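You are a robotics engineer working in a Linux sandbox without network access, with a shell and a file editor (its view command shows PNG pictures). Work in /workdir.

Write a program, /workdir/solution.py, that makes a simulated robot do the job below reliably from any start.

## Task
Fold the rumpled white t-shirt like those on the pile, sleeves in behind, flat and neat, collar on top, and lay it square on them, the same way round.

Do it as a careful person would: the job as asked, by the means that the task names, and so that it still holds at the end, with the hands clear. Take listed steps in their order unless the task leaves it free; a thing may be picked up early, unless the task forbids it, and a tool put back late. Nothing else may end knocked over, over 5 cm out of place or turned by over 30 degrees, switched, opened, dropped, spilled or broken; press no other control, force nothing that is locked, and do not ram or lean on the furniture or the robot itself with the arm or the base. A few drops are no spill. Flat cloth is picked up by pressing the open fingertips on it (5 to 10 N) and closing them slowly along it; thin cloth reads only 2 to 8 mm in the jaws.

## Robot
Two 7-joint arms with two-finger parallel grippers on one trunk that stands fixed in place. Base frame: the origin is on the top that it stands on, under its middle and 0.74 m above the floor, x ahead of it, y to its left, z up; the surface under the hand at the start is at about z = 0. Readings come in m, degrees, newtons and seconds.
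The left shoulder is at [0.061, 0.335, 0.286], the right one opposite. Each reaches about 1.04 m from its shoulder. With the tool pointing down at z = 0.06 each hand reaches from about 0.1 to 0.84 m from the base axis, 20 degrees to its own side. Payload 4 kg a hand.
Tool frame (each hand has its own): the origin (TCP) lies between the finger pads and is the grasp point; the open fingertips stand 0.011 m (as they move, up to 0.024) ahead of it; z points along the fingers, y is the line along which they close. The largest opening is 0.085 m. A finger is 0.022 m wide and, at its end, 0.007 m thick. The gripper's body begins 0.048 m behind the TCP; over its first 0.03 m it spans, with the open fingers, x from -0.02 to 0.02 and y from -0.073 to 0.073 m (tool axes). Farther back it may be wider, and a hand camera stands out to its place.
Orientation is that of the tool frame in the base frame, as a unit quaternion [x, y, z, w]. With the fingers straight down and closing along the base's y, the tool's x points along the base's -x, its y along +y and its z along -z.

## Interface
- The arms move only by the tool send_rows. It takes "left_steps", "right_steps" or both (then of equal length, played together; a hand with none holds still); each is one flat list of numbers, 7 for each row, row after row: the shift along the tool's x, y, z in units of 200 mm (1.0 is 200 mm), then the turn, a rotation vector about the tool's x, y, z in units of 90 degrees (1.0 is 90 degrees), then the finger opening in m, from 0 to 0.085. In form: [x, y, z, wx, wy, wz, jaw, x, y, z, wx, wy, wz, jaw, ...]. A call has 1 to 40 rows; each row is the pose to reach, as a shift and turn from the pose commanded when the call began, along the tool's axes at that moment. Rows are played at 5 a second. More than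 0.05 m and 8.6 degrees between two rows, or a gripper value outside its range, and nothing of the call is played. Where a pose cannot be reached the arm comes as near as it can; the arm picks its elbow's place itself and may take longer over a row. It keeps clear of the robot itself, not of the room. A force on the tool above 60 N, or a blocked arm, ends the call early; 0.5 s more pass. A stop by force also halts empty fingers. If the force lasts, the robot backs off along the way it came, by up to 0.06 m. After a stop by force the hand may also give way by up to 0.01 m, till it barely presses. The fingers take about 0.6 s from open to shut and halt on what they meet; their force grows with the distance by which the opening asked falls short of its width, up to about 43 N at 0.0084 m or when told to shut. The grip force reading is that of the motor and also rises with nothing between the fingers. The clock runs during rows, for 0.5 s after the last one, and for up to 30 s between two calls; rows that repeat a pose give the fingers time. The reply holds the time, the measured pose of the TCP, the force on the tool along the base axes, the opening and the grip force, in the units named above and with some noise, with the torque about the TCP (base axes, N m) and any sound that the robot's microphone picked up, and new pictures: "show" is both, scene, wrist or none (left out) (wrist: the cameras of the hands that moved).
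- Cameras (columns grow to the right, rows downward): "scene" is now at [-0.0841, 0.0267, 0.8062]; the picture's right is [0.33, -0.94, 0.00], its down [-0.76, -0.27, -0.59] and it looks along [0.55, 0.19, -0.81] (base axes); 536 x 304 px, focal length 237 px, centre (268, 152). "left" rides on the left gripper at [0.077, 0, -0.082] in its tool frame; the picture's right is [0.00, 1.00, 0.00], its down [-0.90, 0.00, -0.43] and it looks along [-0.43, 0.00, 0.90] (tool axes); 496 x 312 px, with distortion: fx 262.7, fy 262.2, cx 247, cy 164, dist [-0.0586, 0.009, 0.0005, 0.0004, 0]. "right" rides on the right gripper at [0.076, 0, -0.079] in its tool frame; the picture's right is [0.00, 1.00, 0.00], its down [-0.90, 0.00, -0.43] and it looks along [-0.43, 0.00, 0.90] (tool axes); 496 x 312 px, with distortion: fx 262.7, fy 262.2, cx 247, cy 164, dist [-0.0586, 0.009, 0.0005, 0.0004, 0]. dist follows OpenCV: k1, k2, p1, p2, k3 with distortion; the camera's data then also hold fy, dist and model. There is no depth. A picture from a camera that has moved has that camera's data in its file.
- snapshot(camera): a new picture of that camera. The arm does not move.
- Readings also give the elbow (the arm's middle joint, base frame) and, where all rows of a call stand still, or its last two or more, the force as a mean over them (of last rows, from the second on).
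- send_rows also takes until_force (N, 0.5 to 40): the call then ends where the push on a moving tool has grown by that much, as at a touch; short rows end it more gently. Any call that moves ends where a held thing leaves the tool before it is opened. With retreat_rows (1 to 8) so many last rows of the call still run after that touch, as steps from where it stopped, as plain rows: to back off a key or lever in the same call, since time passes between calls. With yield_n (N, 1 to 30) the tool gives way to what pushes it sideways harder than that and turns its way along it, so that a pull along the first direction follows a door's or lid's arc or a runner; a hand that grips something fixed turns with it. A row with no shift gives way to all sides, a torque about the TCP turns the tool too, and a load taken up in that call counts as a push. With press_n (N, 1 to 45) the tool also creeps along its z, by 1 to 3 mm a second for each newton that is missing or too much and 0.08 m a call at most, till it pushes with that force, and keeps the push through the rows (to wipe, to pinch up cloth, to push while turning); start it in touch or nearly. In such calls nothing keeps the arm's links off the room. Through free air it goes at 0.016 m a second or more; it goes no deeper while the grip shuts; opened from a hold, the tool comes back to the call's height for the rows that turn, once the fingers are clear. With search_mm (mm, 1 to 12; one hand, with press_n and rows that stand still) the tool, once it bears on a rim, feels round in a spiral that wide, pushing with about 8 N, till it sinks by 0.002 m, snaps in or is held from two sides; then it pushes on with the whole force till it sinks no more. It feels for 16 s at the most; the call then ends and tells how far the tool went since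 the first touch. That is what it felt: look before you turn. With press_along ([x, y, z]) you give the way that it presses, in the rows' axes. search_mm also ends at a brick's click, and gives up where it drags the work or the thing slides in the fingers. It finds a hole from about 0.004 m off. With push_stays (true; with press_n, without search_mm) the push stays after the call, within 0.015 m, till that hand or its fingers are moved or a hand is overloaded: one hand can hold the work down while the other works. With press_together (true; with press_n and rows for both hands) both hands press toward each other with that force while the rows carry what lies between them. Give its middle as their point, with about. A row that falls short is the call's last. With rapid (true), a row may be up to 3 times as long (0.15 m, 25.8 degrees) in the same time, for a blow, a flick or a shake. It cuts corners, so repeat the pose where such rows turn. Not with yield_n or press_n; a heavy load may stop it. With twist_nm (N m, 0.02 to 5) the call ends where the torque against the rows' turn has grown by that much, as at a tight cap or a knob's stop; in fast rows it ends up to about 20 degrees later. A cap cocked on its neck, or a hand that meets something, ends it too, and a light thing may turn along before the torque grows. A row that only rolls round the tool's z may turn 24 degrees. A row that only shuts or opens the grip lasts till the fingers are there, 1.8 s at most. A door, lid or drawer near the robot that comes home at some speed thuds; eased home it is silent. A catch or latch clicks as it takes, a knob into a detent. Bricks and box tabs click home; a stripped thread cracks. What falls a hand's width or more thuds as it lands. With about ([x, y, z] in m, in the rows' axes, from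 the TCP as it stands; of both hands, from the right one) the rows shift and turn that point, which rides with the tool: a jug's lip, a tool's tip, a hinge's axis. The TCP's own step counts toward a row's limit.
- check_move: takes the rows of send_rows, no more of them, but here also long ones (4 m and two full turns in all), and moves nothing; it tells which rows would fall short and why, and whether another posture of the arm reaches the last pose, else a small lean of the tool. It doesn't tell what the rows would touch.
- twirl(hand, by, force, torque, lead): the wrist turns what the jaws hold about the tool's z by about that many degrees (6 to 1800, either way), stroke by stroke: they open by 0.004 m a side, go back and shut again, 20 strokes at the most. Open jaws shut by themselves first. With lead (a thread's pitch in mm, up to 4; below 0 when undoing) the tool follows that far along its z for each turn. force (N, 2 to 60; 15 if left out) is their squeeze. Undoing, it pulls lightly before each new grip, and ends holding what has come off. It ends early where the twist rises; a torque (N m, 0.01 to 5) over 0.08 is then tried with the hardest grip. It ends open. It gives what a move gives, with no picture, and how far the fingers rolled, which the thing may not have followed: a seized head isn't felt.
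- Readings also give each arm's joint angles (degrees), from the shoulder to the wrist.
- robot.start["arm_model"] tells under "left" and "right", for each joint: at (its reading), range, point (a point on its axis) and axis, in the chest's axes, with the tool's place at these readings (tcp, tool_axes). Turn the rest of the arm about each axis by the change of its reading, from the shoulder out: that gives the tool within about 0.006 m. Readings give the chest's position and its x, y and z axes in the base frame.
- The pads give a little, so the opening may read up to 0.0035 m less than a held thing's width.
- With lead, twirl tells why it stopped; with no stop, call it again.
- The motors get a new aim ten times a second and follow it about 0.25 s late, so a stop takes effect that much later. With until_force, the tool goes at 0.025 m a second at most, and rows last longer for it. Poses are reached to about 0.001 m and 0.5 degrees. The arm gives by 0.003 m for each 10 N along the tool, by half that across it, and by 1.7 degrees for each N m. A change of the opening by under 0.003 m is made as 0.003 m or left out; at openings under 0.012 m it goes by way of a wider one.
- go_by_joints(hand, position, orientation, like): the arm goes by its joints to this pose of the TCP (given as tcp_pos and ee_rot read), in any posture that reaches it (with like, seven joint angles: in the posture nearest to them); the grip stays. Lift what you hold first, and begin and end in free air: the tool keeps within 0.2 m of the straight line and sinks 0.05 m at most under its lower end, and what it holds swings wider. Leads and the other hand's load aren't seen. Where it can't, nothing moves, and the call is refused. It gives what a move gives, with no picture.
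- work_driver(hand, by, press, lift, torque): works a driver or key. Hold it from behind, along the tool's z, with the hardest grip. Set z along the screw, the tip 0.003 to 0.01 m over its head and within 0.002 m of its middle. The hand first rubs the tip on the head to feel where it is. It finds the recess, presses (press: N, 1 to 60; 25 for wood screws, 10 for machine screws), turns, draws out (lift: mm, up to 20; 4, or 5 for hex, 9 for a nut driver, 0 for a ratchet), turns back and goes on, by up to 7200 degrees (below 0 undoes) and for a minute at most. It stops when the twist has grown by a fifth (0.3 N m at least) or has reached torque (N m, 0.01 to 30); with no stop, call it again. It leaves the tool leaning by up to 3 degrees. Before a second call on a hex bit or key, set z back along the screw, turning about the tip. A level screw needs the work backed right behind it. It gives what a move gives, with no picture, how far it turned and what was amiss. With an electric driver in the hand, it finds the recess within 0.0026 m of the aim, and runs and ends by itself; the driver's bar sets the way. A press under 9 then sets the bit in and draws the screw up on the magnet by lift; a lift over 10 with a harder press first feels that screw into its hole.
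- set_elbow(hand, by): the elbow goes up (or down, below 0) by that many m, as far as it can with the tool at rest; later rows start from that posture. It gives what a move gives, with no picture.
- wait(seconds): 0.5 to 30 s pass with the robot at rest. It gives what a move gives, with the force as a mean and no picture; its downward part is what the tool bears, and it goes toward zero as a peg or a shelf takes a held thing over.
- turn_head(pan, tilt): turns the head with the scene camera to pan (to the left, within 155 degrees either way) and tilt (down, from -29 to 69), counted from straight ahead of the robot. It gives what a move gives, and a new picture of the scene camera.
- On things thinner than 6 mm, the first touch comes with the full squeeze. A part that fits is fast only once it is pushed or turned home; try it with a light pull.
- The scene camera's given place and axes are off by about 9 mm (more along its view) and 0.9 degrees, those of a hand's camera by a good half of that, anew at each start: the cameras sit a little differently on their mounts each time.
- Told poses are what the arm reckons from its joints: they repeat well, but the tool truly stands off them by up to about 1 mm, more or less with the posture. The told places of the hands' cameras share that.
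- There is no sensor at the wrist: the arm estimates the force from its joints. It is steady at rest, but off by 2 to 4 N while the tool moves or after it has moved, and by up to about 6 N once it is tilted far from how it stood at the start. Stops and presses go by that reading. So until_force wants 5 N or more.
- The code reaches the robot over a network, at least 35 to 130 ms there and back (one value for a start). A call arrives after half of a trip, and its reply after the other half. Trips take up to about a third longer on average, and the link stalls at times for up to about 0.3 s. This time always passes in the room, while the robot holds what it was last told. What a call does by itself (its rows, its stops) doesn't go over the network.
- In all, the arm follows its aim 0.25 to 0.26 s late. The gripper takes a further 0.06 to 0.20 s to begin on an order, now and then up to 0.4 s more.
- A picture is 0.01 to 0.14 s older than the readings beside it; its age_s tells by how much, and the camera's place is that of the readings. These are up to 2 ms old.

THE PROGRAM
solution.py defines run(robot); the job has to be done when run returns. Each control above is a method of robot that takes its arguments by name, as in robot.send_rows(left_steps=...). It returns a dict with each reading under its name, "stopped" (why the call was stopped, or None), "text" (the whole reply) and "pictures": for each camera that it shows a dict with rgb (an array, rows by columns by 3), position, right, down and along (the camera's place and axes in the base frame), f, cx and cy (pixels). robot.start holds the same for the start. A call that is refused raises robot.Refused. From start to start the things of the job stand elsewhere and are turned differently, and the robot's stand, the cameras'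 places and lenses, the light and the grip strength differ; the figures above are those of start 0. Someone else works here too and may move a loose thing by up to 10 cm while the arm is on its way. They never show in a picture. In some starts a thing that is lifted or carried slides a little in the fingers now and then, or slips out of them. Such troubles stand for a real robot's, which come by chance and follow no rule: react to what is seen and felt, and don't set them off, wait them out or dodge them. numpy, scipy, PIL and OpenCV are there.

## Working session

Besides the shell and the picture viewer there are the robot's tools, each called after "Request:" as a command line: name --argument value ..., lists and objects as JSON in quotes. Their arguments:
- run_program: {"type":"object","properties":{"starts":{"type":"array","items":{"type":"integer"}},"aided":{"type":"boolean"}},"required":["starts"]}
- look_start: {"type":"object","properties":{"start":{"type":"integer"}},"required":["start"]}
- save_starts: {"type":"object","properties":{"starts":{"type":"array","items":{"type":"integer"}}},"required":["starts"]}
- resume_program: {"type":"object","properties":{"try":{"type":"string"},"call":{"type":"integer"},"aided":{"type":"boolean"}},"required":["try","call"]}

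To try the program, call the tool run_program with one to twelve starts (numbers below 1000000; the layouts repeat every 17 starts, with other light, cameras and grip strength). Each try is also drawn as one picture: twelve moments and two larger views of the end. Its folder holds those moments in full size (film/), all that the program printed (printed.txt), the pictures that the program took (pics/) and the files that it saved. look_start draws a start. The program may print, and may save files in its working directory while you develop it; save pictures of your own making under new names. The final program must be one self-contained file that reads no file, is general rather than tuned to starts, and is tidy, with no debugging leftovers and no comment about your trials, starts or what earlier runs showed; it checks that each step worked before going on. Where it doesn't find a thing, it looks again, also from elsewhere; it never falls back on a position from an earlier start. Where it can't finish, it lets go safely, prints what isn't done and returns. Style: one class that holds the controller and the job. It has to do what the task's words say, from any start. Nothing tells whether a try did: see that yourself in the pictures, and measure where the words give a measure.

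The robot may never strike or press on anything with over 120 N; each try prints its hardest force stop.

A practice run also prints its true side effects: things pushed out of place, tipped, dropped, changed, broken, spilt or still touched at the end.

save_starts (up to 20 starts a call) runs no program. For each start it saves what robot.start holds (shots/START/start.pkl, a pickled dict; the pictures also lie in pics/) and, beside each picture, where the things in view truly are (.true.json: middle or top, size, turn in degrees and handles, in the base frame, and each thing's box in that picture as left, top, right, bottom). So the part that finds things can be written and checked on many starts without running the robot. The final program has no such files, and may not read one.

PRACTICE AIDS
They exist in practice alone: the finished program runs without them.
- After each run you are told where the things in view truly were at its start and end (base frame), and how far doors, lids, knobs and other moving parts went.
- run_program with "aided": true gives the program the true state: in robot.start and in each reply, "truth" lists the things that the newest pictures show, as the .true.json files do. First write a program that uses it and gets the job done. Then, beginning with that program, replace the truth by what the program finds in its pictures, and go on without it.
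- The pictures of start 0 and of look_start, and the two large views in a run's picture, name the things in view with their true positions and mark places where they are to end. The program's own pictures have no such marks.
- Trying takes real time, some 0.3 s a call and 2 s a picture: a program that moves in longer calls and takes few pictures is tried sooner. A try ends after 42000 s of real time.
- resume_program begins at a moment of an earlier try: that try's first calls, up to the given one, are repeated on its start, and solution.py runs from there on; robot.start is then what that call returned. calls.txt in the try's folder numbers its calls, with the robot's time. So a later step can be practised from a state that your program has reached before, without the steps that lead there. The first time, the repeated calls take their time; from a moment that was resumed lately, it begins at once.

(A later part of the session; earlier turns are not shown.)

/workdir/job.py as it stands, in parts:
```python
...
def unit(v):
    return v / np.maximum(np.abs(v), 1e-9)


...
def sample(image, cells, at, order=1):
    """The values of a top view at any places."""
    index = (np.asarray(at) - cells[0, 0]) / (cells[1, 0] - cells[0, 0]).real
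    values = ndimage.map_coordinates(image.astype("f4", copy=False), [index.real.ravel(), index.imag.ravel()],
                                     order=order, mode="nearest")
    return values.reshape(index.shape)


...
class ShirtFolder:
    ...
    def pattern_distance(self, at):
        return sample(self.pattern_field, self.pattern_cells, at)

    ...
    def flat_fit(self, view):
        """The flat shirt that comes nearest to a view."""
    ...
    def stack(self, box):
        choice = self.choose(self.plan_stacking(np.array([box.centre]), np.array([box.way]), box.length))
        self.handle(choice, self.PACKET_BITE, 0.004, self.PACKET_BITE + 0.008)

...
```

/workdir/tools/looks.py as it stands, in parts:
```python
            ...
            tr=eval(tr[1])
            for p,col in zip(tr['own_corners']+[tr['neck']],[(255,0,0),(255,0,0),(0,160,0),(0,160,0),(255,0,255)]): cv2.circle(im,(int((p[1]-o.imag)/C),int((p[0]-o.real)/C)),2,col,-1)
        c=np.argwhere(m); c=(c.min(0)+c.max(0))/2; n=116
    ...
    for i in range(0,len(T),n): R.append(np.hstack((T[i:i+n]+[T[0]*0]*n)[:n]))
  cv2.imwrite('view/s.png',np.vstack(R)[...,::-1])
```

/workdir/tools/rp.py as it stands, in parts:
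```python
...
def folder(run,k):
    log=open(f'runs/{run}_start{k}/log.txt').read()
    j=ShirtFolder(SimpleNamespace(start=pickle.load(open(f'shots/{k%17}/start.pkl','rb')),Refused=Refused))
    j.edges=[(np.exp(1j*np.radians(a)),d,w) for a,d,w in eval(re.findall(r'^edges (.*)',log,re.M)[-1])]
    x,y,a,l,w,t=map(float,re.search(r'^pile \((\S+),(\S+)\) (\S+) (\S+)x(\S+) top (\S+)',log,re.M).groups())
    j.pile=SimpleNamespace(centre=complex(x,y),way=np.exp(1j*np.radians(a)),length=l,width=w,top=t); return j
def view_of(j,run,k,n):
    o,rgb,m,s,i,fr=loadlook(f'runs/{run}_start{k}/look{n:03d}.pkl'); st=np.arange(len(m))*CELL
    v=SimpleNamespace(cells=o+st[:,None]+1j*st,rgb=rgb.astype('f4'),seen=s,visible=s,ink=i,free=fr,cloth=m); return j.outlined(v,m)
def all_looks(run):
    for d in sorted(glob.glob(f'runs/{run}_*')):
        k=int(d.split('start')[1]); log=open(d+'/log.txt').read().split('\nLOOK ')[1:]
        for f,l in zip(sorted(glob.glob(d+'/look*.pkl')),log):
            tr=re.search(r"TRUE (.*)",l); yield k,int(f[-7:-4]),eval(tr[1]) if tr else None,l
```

```bash
cd /workdir && cat > tools/t1.py <<'EOF'
from rp import *
T=[]
for k,n in [(34,70),(46,83),(37,57),(35,72),(45,90),(34,110),(43,60),(47,105),(38,64),(36,68),(39,139),(49,130)]:
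    j=folder('014',k); v=view_of(j,'014',k,n); f=j.flat_fit(v)
    tr=[t for kk,nn,t,l in all_looks('014') if (kk,nn)==(k,n)][0]
    P=np.array([complex(*p[:2]) for p in tr['own_corners']+[tr['neck']]]); mid=(P[0]+P[1])/2; w=unit(P[4]-mid)
    print(k,n,'hem',round(abs(P[0]-P[1]),3),'neck',round(abs(P[4]-mid),3),np.round((P[2:4]-mid)/w,3),'open',tr['lies_open'],'top',tr['top_z'],'fit',round(f.match,2),np.round((P[[0,1,4]]-f.origin)/f.way,3))
    loc=np.arange(0.46,-0.04,-0.00125)[:,None]+1j*np.arange(-0.27,0.27,0.00125); at=f.origin+f.way*loc
    im=np.stack([sample(v.rgb[...,c],v.cells,at) for c in range(3)],-1); g=np.median(v.rgb[v.mask].max(-1)); im=np.clip((im*200/g-80)*1.6,0,255).astype('u1')
    im[np.abs(j.pattern_distance(loc))<0.0006]=(255,0,0); cv2.putText(im,f'{k}:{n}',(2,12),0,0.5,(255,255,0),1); T.append(im)
cv2.imwrite('view/s.png',np.vstack([np.hstack(T[i:i+4]) for i in range(0,12,4)])[...,::-1])
EOF
python tools/t1.py
```

```text
34 70 hem 0.308 neck 0.413 [0.329-0.239j 0.292+0.208j] open 0.94 top 0.023 fit 0.93 [0.011+0.162j 0.015-0.146j 0.425+0.01j ]
46 83 hem 0.315 neck 0.402 [0.296+0.158j 0.323-0.162j] open 0.89 top 0.032 fit 0.93 [0.01 -0.159j 0.011+0.155j 0.413+0.003j]
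37 57 hem 0.289 neck 0.405 [0.306+0.236j 0.331-0.231j] open 0.93 top 0.02 fit 0.95 [0.014-0.139j 0.   +0.149j 0.412-0.008j]
35 72 hem 0.258 neck 0.375 [0.263+0.234j 0.307-0.236j] open 0.95 top 0.029 fit 0.91 [0.073-0.094j 0.006+0.154j 0.413-0.01j ]
45 90 hem 0.284 neck 0.403 [0.316+0.222j 0.314-0.204j] open 0.9 top 0.027 fit 0.94 [ 0.012-0.145j -0.   +0.138j  0.408-0.02j ]
34 110 hem 0.31 neck 0.399 [0.284+0.205j 0.282-0.177j] open 0.88 top 0.032 fit 0.94 [0.003-0.16j  0.003+0.149j 0.402-0.002j]
43 60 hem 0.272 neck 0.399 [0.303+0.231j 0.283-0.092j] open 0.88 top 0.027 fit 0.92 [-0.002-0.139j  0.035+0.13j   0.416+0.003j]
47 105 hem 0.277 neck 0.389 [0.281+0.16j  0.277-0.229j] open 0.89 top 0.032 fit 0.93 [-0.008-0.15j  0.05 +0.12j  0.409+0.01j]
38 64 hem 0.234 neck 0.356 [0.286+0.157j 0.278-0.18j ] open 0.83 top 0.035 fit 0.93 [0.035-0.097j 0.045+0.137j 0.395-0.003j]
36 68 hem 0.279 neck 0.41 [0.268+0.188j 0.295-0.124j] open 0.88 top 0.026 fit 0.9 [0.008-0.139j 0.01 +0.14j  0.418+0.023j]
39 139 hem 0.31 neck 0.417 [0.289+0.197j 0.331-0.242j] open 0.94 top 0.028 fit 0.91 [-0.016-0.162j -0.016+0.148j  0.401+0.014j]
49 130 hem 0.267 neck 0.403 [0.274+0.202j 0.318-0.176j] open 0.9 top 0.029 fit 0.93 [-0.001-0.114j  0.004+0.153j  0.404+0.008j]
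```

View /workdir/view/s.png

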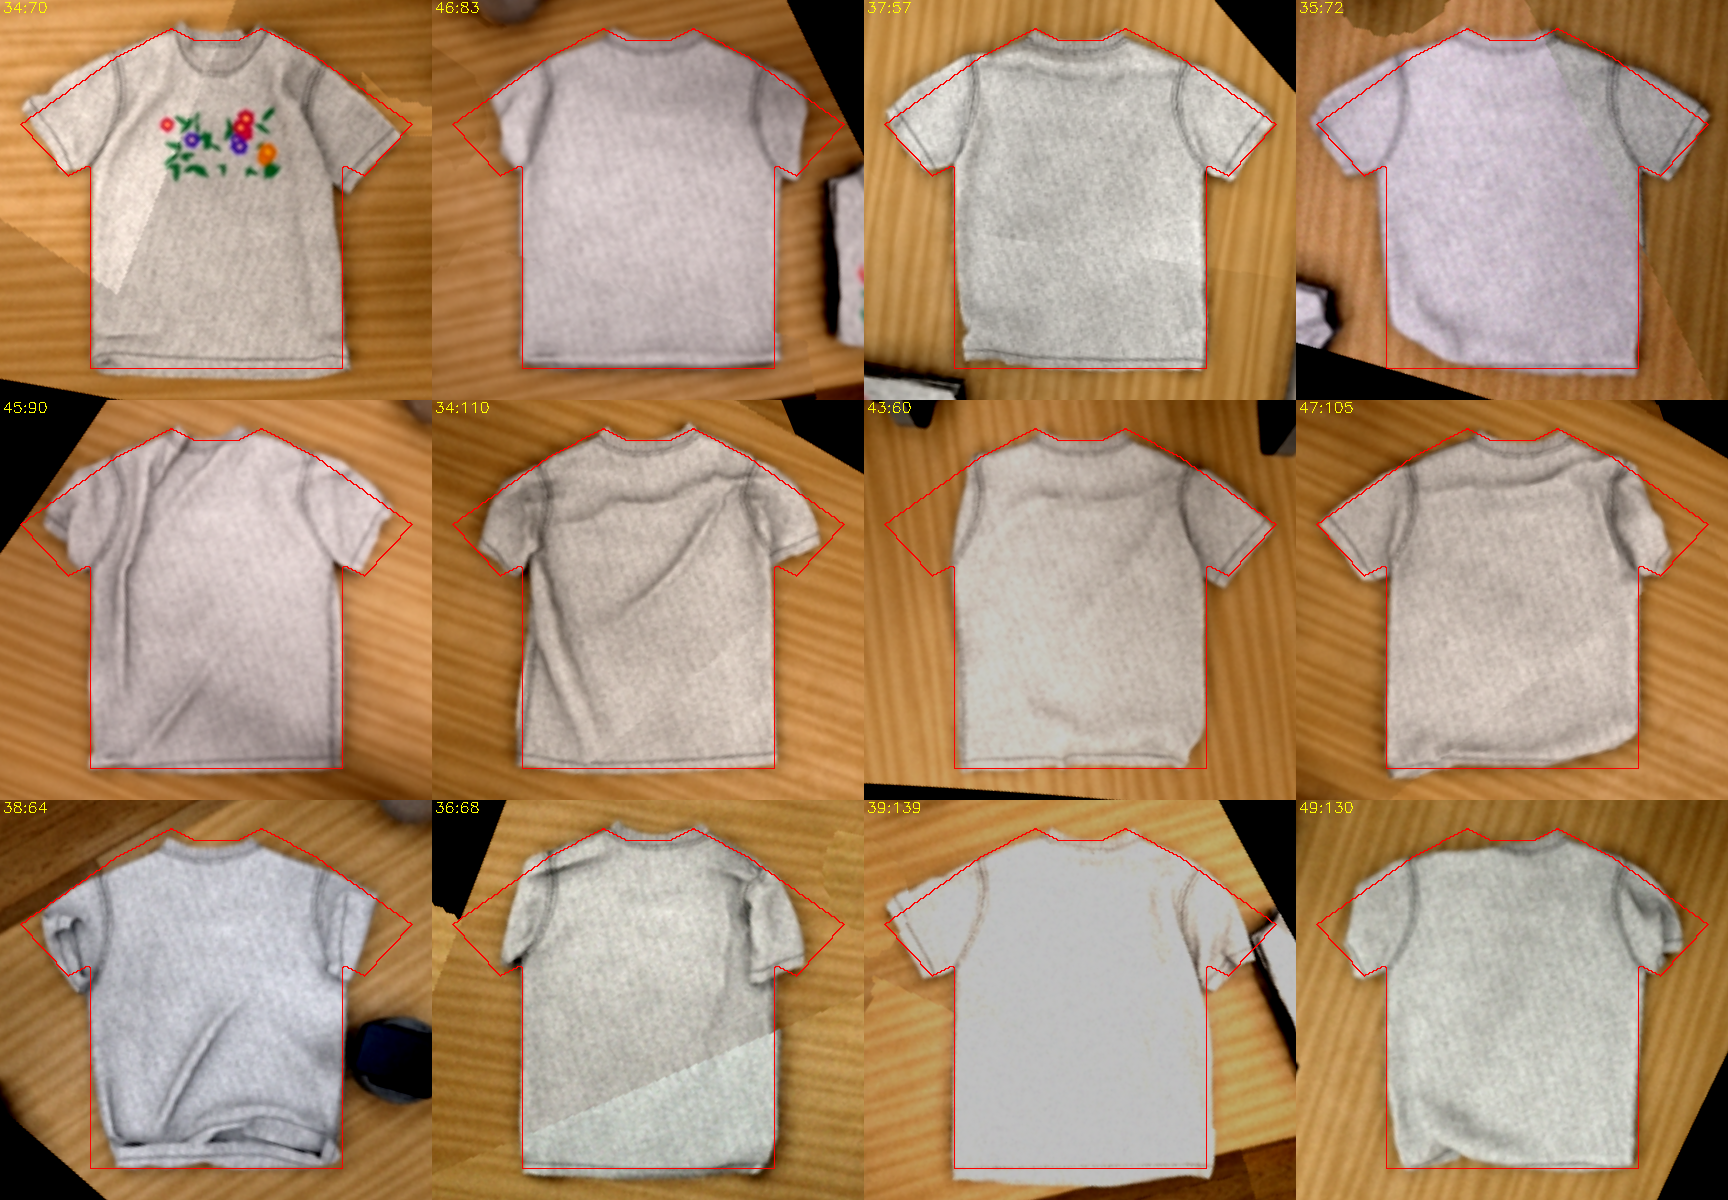

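```bash
cd /workdir; ls; wc -l job.py dev.py; cat solution.py; sed -n 1,420p job.py
```

```text
__pycache__
dev.py
job.py
lib.py
old_job1.py
pics
runs
shots
solution.py
start0
tools
view
 1215 job.py
  139 dev.py
 1354 total
import sys,os
sys.path.insert(0,'/workdir')
def run(robot):
    import dev
    k=int(os.getcwd().split('start')[-1]); i=[34,35,36,37,43,45,47,49,39,42,46,38].index(k)
    dev.main(robot,real_budget=4500,CARRY_HEM=i%2==0,SWEEP=0.03*((i//2)%2),PACKET_BITE=(0.022,0.034)[(i//4+i//2)%2])
"""Spreads out a rumpled t-shirt, folds it and lays it on the pile of folded ones.

Places on the table are complex numbers x + iy in the base frame, directions are
complex numbers of length 1. A hand's pose is [x, y, z, yaw, lean x, lean y, jaw]:
the tool points down with its x at azimuth yaw, then its fingers tip along lean.
On the shirt, the real part runs from the hem to the collar, the imaginary part across.
"""
from types import SimpleNamespace

import cv2
import numpy as np
from scipy import ndimage, optimize
from scipy.sparse.csgraph import dijkstra
from scipy.spatial.transform import Rotation

HANDS = ("left", "right")
OTHER = {"left": "right", "right": "left"}
BASE = {"left": 0.06 + 0.33j, "right": 0.06 - 0.33j}
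SHOULDER_Z, UPPER_ARM, FOREARM, HAND = 0.286, 0.421, 0.314, 0.31
# Balls that stand for an arm: place between shoulder (0), elbow, wrist and TCP (3), shift along the tool's x, radius.
BALLS = np.array([[0.25, 0, 0.06], [0.5, 0, 0.052], [0.75, 0, 0.05], [1, 0, 0.06], [1.25, 0, 0.055], [1.5, 0, 0.048],
                  [1.75, 0, 0.045], [2, 0, 0.055], [2.25, 0, 0.045], [2.47, 0.02, 0.052], [2.68, 0.075, 0.033],
                  [2.8, 0, 0.048], [3, 0, 0.022]], "f4")
RADII = BALLS[:, 2]
STAND = np.array([[0.015, 0, 0.09, 0.045], [-0.05, 0, 0.14, 0.07], [-0.12, 0, 0.14, 0.06], [-0.1, 0, 0.8, 0.1]]
                 + [[-0.15, 0, z, 0.05] for z in np.arange(0.24, 0.75, 0.08)]
                 + [[b.real, b.imag, z, r] for b in BASE.values()
                    for z, r in ((0.04, 0.05), (0.12, 0.05), (0.2, 0.055), (0.286, 0.075))], "f4")
EASY_RANGE = np.radians([[-150, -15, -130, 38, -150, -103, -150], [150, 100, 130, 133, 150, 103, 150]])
RANGE_SCALE = np.radians([8, 12, 12, 4.5, 8, 4.5, 8])
FINGER = 0.024          # how far the shut fingertips stand ahead of the TCP
BITE = 0.032            # how far from the cloth's edge the inner finger lands
HOVER = 0.125
FEASIBLE = 12.0         # highest cost of a movement that is still tried

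HALF_PATTERN = np.array([0.157j, 0.255 + 0.157j, 0.24 + 0.185j, 0.305 + 0.245j,
                         0.387 + 0.128j, 0.425 + 0.058j, 0.41 + 0.025j])
PATTERN = np.concatenate([HALF_PATTERN, HALF_PATTERN[::-1].conj()])
HALF_WIDTH, LENGTH, MIDDLE = 0.157, 0.425, 0.22
HOLDS = {"shoulders": (0.389 + 0.125j, -1), "hem": (0.135j, 1)}
CELL = 0.0025


def unit(v):
    return v / np.maximum(np.abs(v), 1e-9)


def dot(a, b):
    return (a * np.conj(b)).real


def vector(at, z):
    return np.stack(np.broadcast_arrays(np.real(at), np.imag(at), z), -1)


def place(v):
    return v[..., 0] + 1j * v[..., 1]


def pose(at, z, yaw, lean=0j, jaw=0.0):
    return np.stack(np.broadcast_arrays(np.real(at), np.imag(at), z, yaw, np.real(lean), np.imag(lean), jaw), -1)


def changed(p, shift=0j, z=None, jaw=None):
    return pose(place(p) + shift, p[2] if z is None else z, p[3], place(p[4:]), p[6] if jaw is None else jaw)


def tool_axes(p):
    """The tool's x and z axes at a pose."""
    lean, flat = place(p[..., 4:]), np.exp(1j * p[..., 3])
    angle, way = np.abs(lean), unit(lean)
    along = dot(flat, way)
    return (vector(flat + along * way * (np.cos(angle) - 1), along * np.sin(angle)),
            vector(way * np.sin(angle), -np.cos(angle)))


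def rotation(p):
    x, z = tool_axes(p)
    return Rotation.from_matrix(np.stack([x, np.cross(z, x), z], -1))


def between(keys, parts):
    """Cuts each stretch between key poses into equal parts."""
    steps = keys[..., :-1, None, :] + np.arange(parts)[:, None] / parts * np.diff(keys, axis=-2)[..., None, :]
    return np.concatenate([steps.reshape(*keys.shape[:-2], -1, keys.shape[-1]), keys[..., -1:, :]], -2)


def over(value, limit, scale):
    """A cost that grows with the square of what goes beyond a limit."""
    return (np.maximum(value - limit, 0) / scale) ** 2


def box_distance(at, box):
    local = (at - box.centre) / box.way
    a, b = np.abs(local.real) - box.length / 2, np.abs(local.imag) - box.width / 2
    return np.hypot(np.maximum(a, 0), np.maximum(b, 0)) + np.minimum(np.maximum(a, b), 0)


def grid(centre, half, cell=CELL):
    steps = np.arange(-half, half, cell)
    return centre + steps[:, None] + 1j * steps


def sample(image, cells, at, order=1):
    """The values of a top view at any places."""
    index = (np.asarray(at) - cells[0, 0]) / (cells[1, 0] - cells[0, 0]).real
    values = ndimage.map_coordinates(image.astype("f4", copy=False), [index.real.ravel(), index.imag.ravel()],
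                                     order=order, mode="nearest")
    return values.reshape(index.shape)


def grown(mask, cells):
    disc = cv2.getStructuringElement(cv2.MORPH_ELLIPSE, (2 * abs(cells) + 1,) * 2)
    return (cv2.dilate if cells > 0 else cv2.erode)(mask.astype("u1"), disc) > 0


def border(mask):
    """Row and column of each cell round a blob, in their order."""
    contours = cv2.findContours(mask.astype("u1"), cv2.RETR_EXTERNAL, cv2.CHAIN_APPROX_NONE)[0]
    return tuple(max(contours, key=len)[:, 0, ::-1].T)


class Mishap(Exception):
    """A step did not work; the shirt has to be looked at again."""


class Stuck(Exception):
    """The job cannot go on."""


class ShirtFolder:
    def __init__(self, robot):
        self.robot, self.now = robot, robot.start
        self.jaw, self.trail = {hand: 0.085 for hand in HANDS}, {}
        self.edges, self.pile, self.last_seen = [], None, None
        self.random, self.doubt = np.random.default_rng(0), 0.0
        self.senses = {hand: np.sign(self.chain(hand, np.zeros(7))[1].sum(-1)) for hand in HANDS}
        self.pattern_cells = grid(MIDDLE, 0.6)
        inside = np.zeros(self.pattern_cells.shape, "u1")
        corners = (PATTERN - self.pattern_cells[0, 0]) / CELL
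        cv2.fillPoly(inside, [np.round(16 * np.c_[corners.imag, corners.real]).astype("i4")], 1, shift=4)
        self.pattern_field = (CELL * (ndimage.distance_transform_edt(1 - inside)
                                      - ndimage.distance_transform_edt(inside) + inside)).astype("f4")
        self.creases = self.list_creases()
        self.folding_places = None

    # ---------------------------------------------------------------- the arms

    def joints(self, hand):
        return np.radians(self.now[hand + "_joint angles"])

    def pose_of(self, hand, yaw_near=0.0):
        at = np.array(self.now[hand + "_tcp_pos"])
        axes = Rotation.from_quat(self.now[hand + "_ee_rot"]).as_matrix()
        lean = unit(place(axes[:, 2])) * np.arccos(np.clip(-axes[2, 2], -1, 1))
        flat = place(Rotation.from_rotvec([-lean.imag, lean.real, 0]).apply(axes[:, 0]))
        return pose(place(at), at[2], yaw_near + np.angle(flat * np.exp(-1j * yaw_near)), lean, self.jaw[hand])

    def chain(self, hand, q):
        """Points of the joints and the TCP, axes of the joints and the tool's axes at joint angles q."""
        model = self.robot.start["arm_model"][hand]
        known = np.array(model["point"] + [model["tcp"]]) + self.robot.start["chest position"]
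        turn, points, axes = np.eye(3), [np.broadcast_to(known[0], (*q.shape[:-1], 3))], []
        for axis, link, angle in zip(np.array(model["axis"]), np.diff(known, axis=0),
                                     np.moveaxis(q - np.radians(model["at"]), -1, 0)[..., None, None]):
            cross = np.cross(np.eye(3), axis)
            turn = turn @ (np.eye(3) + np.sin(angle) * cross + (1 - np.cos(angle)) * (cross @ cross))
            axes.append(turn @ axis)
            points.append(points[-1] + turn @ link)
        return np.stack(points, -2), np.stack(axes, -2), turn @ np.transpose(model["tool_axes"])

    def posture(self, hand, p):
        """The joint angles for poses, with the elbow straight up."""
        x, z = tool_axes(p)
        wrist = p[..., :3] - HAND * z
        out, height = place(wrist) - BASE[hand], wrist[..., 2] - SHOULDER_Z
        span = np.clip(np.hypot(np.abs(out), height), 0.12, UPPER_ARM + FOREARM - 1e-4)
        shoulder = np.arctan2(np.abs(out), height) - np.arccos(
            (UPPER_ARM ** 2 + span ** 2 - FOREARM ** 2) / (2 * UPPER_ARM * span))
        elbow = np.arccos((span ** 2 - UPPER_ARM ** 2 - FOREARM ** 2) / (2 * UPPER_ARM * FOREARM))

        def on_forearm(v):
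            level = place(v) / unit(out)
            upright = (v[..., 2] + 1j * level.real) * np.exp(-1j * (shoulder + elbow))
            return upright.imag + 1j * level.imag, upright.real

        (x_across, x_along), (z_across, z_along) = on_forearm(x), on_forearm(z)
        roll = np.angle(z_across ** 2) / 2
        bend = np.arctan2(dot(z_across, np.exp(1j * roll)), z_along)
        x_across, rough = x_across * np.exp(-1j * roll), np.angle(out) - p[..., 3]
        spin = x_along * np.sin(bend) - x_across.real * np.cos(bend) - 1j * x_across.imag
        spin = rough + np.angle(spin * np.exp(-1j * rough))
        return np.stack([np.angle(out), shoulder, 0 * roll, elbow, roll, bend, spin], -1) * self.senses[hand]

    def follow(self, hand, q, poses):
        """The joint angles that an arm goes through along poses: it moves its joints as little as it can."""
        x, z = tool_axes(poses)
        goals, passed = np.stack([x, np.cross(z, x), z], -1), []
        for i in range(poses.shape[-2]):
            points, axes, tool = self.chain(hand, q)
            effect = np.concatenate([np.cross(axes, points[..., 7:, :] - points[..., :7, :]), axes], -1)
            miss = np.concatenate([poses[..., i, :3] - points[..., 7, :],
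                                   np.cross(tool, goals[..., i, :, :], axis=-2).sum(-1) / 2], -1)
            step = effect @ np.linalg.solve(effect.swapaxes(-1, -2) @ effect + 1e-4 * np.eye(6), miss[..., None])
            q = q + np.clip(step[..., 0], -0.6, 0.6)
            passed.append(q)
        return np.stack(passed, -2)

    def strain(self, hand, q, p=None):
        """The cost of postures of one arm that are to reach poses p, and the balls that stand for the arm."""
        points, _, tool = self.chain(hand, q)
        shares = np.array([np.interp(BALLS[:, 0], range(4), one) for one in np.eye(4)]).T
        body = (shares @ points[..., 1::2, :] + BALLS[:, 1:2] * tool[..., None, :, 0]).astype("f4")
        gap = (self.distances(body[..., 5:, :], STAND[:, :3]) - RADII[5:, None] - STAND[:, 3]).min((-1, -2))
        cost = over(0.03, gap, 0.012) + over(0.05, points[..., 7, 0], 0.05) + over(q, EASY_RANGE[1], RANGE_SCALE).sum(-1)
        cost += over(EASY_RANGE[0], q, RANGE_SCALE * [1, 1, 1, 2.2, 1, 1, 1]).sum(-1)
        if p is not None:
            cost += over(np.linalg.norm(points[..., 7, :] - p[..., :3], axis=-1), 0.025, 0.005)
        for normal, distance, is_wall in self.edges:
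            if is_wall:
                away = distance - dot(place(body), normal)
                shelf = np.hypot(np.maximum(away - 0.2, 0), np.maximum(0.77 - body[..., 2], 0)) + 0.025
                cost += over(0.06, (np.minimum(away, shelf) - RADII).min(-1), 0.012)
        return cost, body

    @staticmethod
    def distances(a, b):
        squares = (a * a).sum(-1)[..., None] + (b * b).sum(-1)[..., None, :] - 2 * a @ b.swapaxes(-1, -2)
        return np.sqrt(np.maximum(squares, 0))

    def clash(self, one, other):
        """The cost of each posture of one arm together with each posture of the other."""
        flat = [body.reshape(*body.shape[:-3], -1, 3) for body in (one, other)]
        gaps = self.distances(*flat) - np.tile(RADII, other.shape[-3])
        gaps = gaps.reshape(*gaps.shape[:-2], one.shape[-3], len(RADII), -1) - RADII[:, None]
        gaps = gaps.min(-2)
        return over(0.04, gaps.reshape(*gaps.shape[:-1], -1, len(RADII)).min(-1), 0.013)

    # ------------------------------------------------------------------ moving

    def rows_through(self, ways, step=0.044, turn=7.5):
        """Cuts the ways through key poses into rows, as many for each hand."""
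        keys = np.array([[self.pose_of(hand, way[0][3]), *way] for hand, way in ways.items()])
        rows = []
        for a, b in zip(keys.swapaxes(0, 1)[:-1], keys.swapaxes(0, 1)[1:]):
            change = b - a
            angle = np.degrees(np.linalg.norm(change[:, 3:6], axis=1) + 0.3 * np.abs(change[:, 3]) * np.minimum(
                np.linalg.norm(change[:, 4:6], axis=1), 0.5))
            count = int(np.ceil(max(1, np.linalg.norm(change[:, :3], axis=1).max() / step, angle.max() / turn)))
            rows += [a + change * (i + 1) / count for i in range(count)]
        return dict(zip(ways, np.array(rows).swapaxes(0, 1)))

    def steps_for(self, rows):
        steps = {}
        for hand, poses in rows.items():
            start = self.pose_of(hand)
            back = rotation(start).inv()
            steps[hand + "_steps"] = np.c_[back.apply(poses[:, :3] - start[:3]) / 0.2,
                                           (back * rotation(poses)).as_rotvec() / (np.pi / 2),
                                           poses[:, 6]].round(5).ravel().tolist()
        return steps

    def move(self, ways, show=None):
        """Takes the hands through their key poses together."""
        rows = self.rows_through(ways)
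        while True:
            turned = np.max([(rotation(self.pose_of(hand)).inv() * rotation(poses)).magnitude()
                             for hand, poses in rows.items()], axis=0)
            count = min(40, int(np.argmax(np.append(turned, 9) > 2.9)))
            last = count == len(turned)
            part = {hand: poses[:count] for hand, poses in rows.items()}
            try:
                self.now = self.robot.send_rows(**self.steps_for(part), **({"show": show} if show and last else {}))
            except self.robot.Refused as refusal:
                raise Mishap(f"a move was refused: {refusal}")
            astray = max(np.linalg.norm(self.pose_of(hand)[:3] - poses[-1, :3]) for hand, poses in part.items())
            if self.now["stopped"] or astray > 0.012:
                for hand in part:
                    width = self.now[hand + "_grip_width"]
                    self.jaw[hand] = width if width > 0.02 else 0.0
                raise Mishap(f"a move ended early: {self.now['stopped'] or 'out of reach'}")
            self.jaw.update({hand: poses[-1, 6] for hand, poses in part.items()})
            if last:
                return
            rows = {hand: poses[count:] for hand, poses in rows.items()}

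    def rests(self, hand, step):
        """Postures with the hand up in the air, all round an arm's base."""
        out = np.exp(1j * np.radians(np.arange(-105, 106, step)))[:, None]
        return self.posture(hand, pose(BASE[hand] + out * np.array([0.31, 0.48]), 0.3, np.angle(out)).reshape(-1, 7))

    def route(self, goals):
        """The moves, of one arm at a time and straight in its joints, that lead clear to the goal postures."""
        stops, costs, bodies, share = {}, {}, {}, np.linspace(0, 1, 11)[:, None]
        for hand in HANDS:
            q = stops[hand] = np.array([self.joints(hand), goals.get(hand, self.joints(hand)), *self.rests(hand, 30)])
            change = q[None, :, None] - q[:, None, None]
            cost, bodies[hand] = self.strain(hand, q[:, None, None] + share * change)
            tcp = bodies[hand][..., -1, :]
            ends = tcp[:, :, [0, -1]]
            cost += over(np.linalg.norm(tcp - np.c_[1 - share, share] @ ends, axis=-1), 0.15, 0.02)
            cost += over(np.maximum(ends[..., 2].min(-1, keepdims=True) - 0.035, HOVER - 0.02), tcp[..., 2], 0.006)
            costs[hand] = cost + 0.05 + np.abs(change).max(-1) / 8
        n = len(q)
        graph, each = np.zeros((n, n, n, n)), np.arange(n)
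        for hand, edges in zip(HANDS, (graph, graph.transpose(1, 0, 3, 2))):
            clash = self.clash(bodies[hand], bodies[OTHER[hand]][each, each, 0])
            weights = (costs[hand][..., None] + clash).sum(2)
            weights[np.abs(stops[hand] - stops[hand][:, None]).max(-1) < 0.03] = 1e-3
            edges[:, each, :, each] = weights.transpose(2, 0, 1)
        after = dijkstra(graph.reshape(n * n, -1).T, indices=n + 1, return_predecessors=True)[1]
        node, moves = 0, []
        while node != n + 1:
            moves += [(hand, stops[hand][b]) for hand, a, b in zip(HANDS, divmod(node, n), divmod(after[node], n))
                      if np.abs(stops[hand][b] - stops[hand][a]).max() >= 0.03]
            node = after[node]
        return moves

    def travel(self, goals):
        """Takes empty hands through the air to postures."""
        low = {hand: [changed(self.pose_of(hand), z=HOVER)] for hand in HANDS if self.pose_of(hand)[2] < HOVER - 0.02}
        if low:
            self.move(low)
        for hand, q in self.route(goals):
            points, _, tool = self.chain(hand, q)
            try:
                self.now = self.robot.go_by_joints(hand=hand, position=points[7].tolist(), like=np.degrees(q).tolist(),
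                                                   orientation=Rotation.from_matrix(tool).as_quat().tolist())
            except self.robot.Refused as refusal:
                raise Mishap(f"the {hand} hand cannot get there: {refusal}")
            if self.now["stopped"]:
                raise Mishap(f"the {hand} hand was held up: {self.now['stopped']}")

    def parking(self, hand, other_postures, target):
        """A posture that keeps an arm out of the other's way and off a place, and its cost."""
        q = np.array([self.joints(hand), *self.rests(hand, 10)])
        cost, body = self.strain(hand, q)
        cost += self.clash(body, self.strain(OTHER[hand], other_postures)[1]).max(1) * 3
        cost += over(0.34, np.abs(place(body[:, 7:]) - target).min(1), 0.1) + over(0.2, body[:, -1, 2], 0.05)
        cost += np.abs(q - q[0])[:, :4].max(1) + over(0, body[:, -1, 0], 0.1)
        return q[cost.argmin()], cost.min()

    # ---------------------------------------------------------------- planning

    def room(self, at, with_pile=True):
        """How far a place on the table is from its edges and from what stands on it."""
        gaps = [distance - dot(at, normal) for normal, distance, _ in self.edges]
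        gaps += [np.abs(at - base) - 0.05 for base in BASE.values()]
        gaps += [np.abs(at) - 0.045, np.abs(at - np.clip(np.real(at), -0.16, 0)) - 0.03]
        if self.pile and with_pile:
            gaps.append(box_distance(at, self.pile))
        return np.min(gaps, axis=0)

    def easiest_poses(self, at, z, across, hands):
        """Which way round and how leaning the tools stand best at the key poses; also the cost of that."""
        costs, bodies, poses = [], [], []
        for i, hand in enumerate(hands):
            here, height = at[:, i, :, None, None], z[:, i, :, None, None]
            out = unit(here - BASE[hand])
            yaw = np.unwrap(np.angle(across[:, i]))[..., None, None] + np.array([[np.pi / 2], [-np.pi / 2]])
            twist = yaw - np.angle(out)
            yaw = yaw - 2 * np.pi * np.round((twist.max(1) + twist.min(1))[:, None] / (4 * np.pi))
            lean = np.where(height < 0.16, np.exp(1j * yaw) * np.radians([0, 11, -11, 22, -22]),
                            out * np.radians([0, 16, 36, -14, -28]))
            options = pose(here, height, yaw, lean).reshape(*at.shape[::2], 10, 7)
            cost, body = self.strain(hand, self.posture(hand, options), options)
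            costs.append(cost + self.awkwardness(options) + 0.02 * np.repeat(yaw - np.angle(out), 5, 2)[..., 0] ** 2)
            bodies.append(body)
            poses.append(options.reshape(*at.shape[::2], 2, 5, 7))
        count, keys = costs[0].shape[:2]
        if len(hands) == 1:
            total = costs[0].reshape(count, keys, 2, 5)
        else:
            total = costs[0][..., None] + costs[1][..., None, :] + self.clash(*bodies)
            total = total.reshape(count, keys, 2, 5, 2, 5).swapaxes(3, 4).reshape(count, keys, 4, 25)
        least = total.min(-1)
        summed = 0.7 * least.max(1) + 0.3 * least.mean(1)
        each, key, flips = np.arange(count)[:, None], np.arange(keys), summed.argmin(1)[:, None]
        leans = total[each, key, flips].argmin(-1)
        choices = [(flips, leans)] if len(hands) == 1 else [(flips // 2, leans // 5), (flips % 2, leans % 5)]
        return summed.min(1), np.stack([p[each, key, flip, lean] for p, (flip, lean) in zip(poses, choices)], 1)

    @staticmethod
    def awkwardness(p):
        """The cost of a lean, which matters most close to the table."""
        return (np.abs(place(p[..., 4:])) / np.where(p[..., 2] < 0.06, 0.35, 1.2)) ** 2

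    def rehearse(self, poses, hands):
        """The cost of going through key poses from the best of three elbow places, and the postures to start from."""
        costs, bodies, starts = [], [], []
        for hand, keys in zip(hands, poses.swapaxes(0, 1)):
            way = np.concatenate([keys[:, [0, 0]], between(keys, 5)], 1)[:, None]
            swivels = np.array([[0], [0.6], [-0.6]]) * [-0.6, 0, 1, 0, -0.3, 0, 0] * self.senses[hand]
            q = self.follow(hand, self.posture(hand, keys[:, :1]) + swivels, way)[:, :, 2:]
            cost, body = self.strain(hand, q, way[:, :, 2:])
            costs.append((cost + self.awkwardness(keys).max(1)[:, None, None] + [[0], [0.2], [0.2]]).swapaxes(1, 2))
            bodies.append(body.swapaxes(1, 2))
            starts.append(q[:, :, 0])
        total = costs[0]
        if len(hands) == 2:
            total = (costs[0][..., None] + costs[1][..., None, :] + self.clash(*bodies)).reshape(*total.shape[:2], 9)
        summed = 0.7 * total.max(1) + 0.3 * total.mean(1)
        choices = np.unravel_index(summed.argmin(1), (3,) * len(hands))
        return summed.min(1), np.stack([q[np.arange(len(q)), i] for q, i in zip(starts, choices)], 1)

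    def plan(self, at, z, across):
        """Cost, hands, tool poses and first postures for ways of one or two pinches.

        at, z and across (the line along which the fingers close) are indexed by candidate, pinch and key pose.
        The poses begin and end with one in the air above the way's ends.
        """
        at, z, across = (np.pad(part, ((0, 0), (0, 0), (1, 1)), "edge") for part in np.broadcast_arrays(at, z, across))
        z[..., 0], z[..., -1] = HOVER, np.maximum(z[..., -1] + 0.08, HOVER)
        count, pinches = at.shape[:2]
        plan = SimpleNamespace(cost=np.full(count, 1e3), hands=np.zeros((count, pinches), object), inward=across[..., 0],
                               poses=np.zeros((*at.shape, 7)), postures=np.zeros((count, pinches, 7)))
        for hands in (HANDS[:pinches], HANDS[::-1][:pinches]):
            reach = np.abs(at - np.array([[BASE[hand]] for hand in hands])).max((1, 2))
            some = np.flatnonzero(reach < 0.95)
            if len(some):
```

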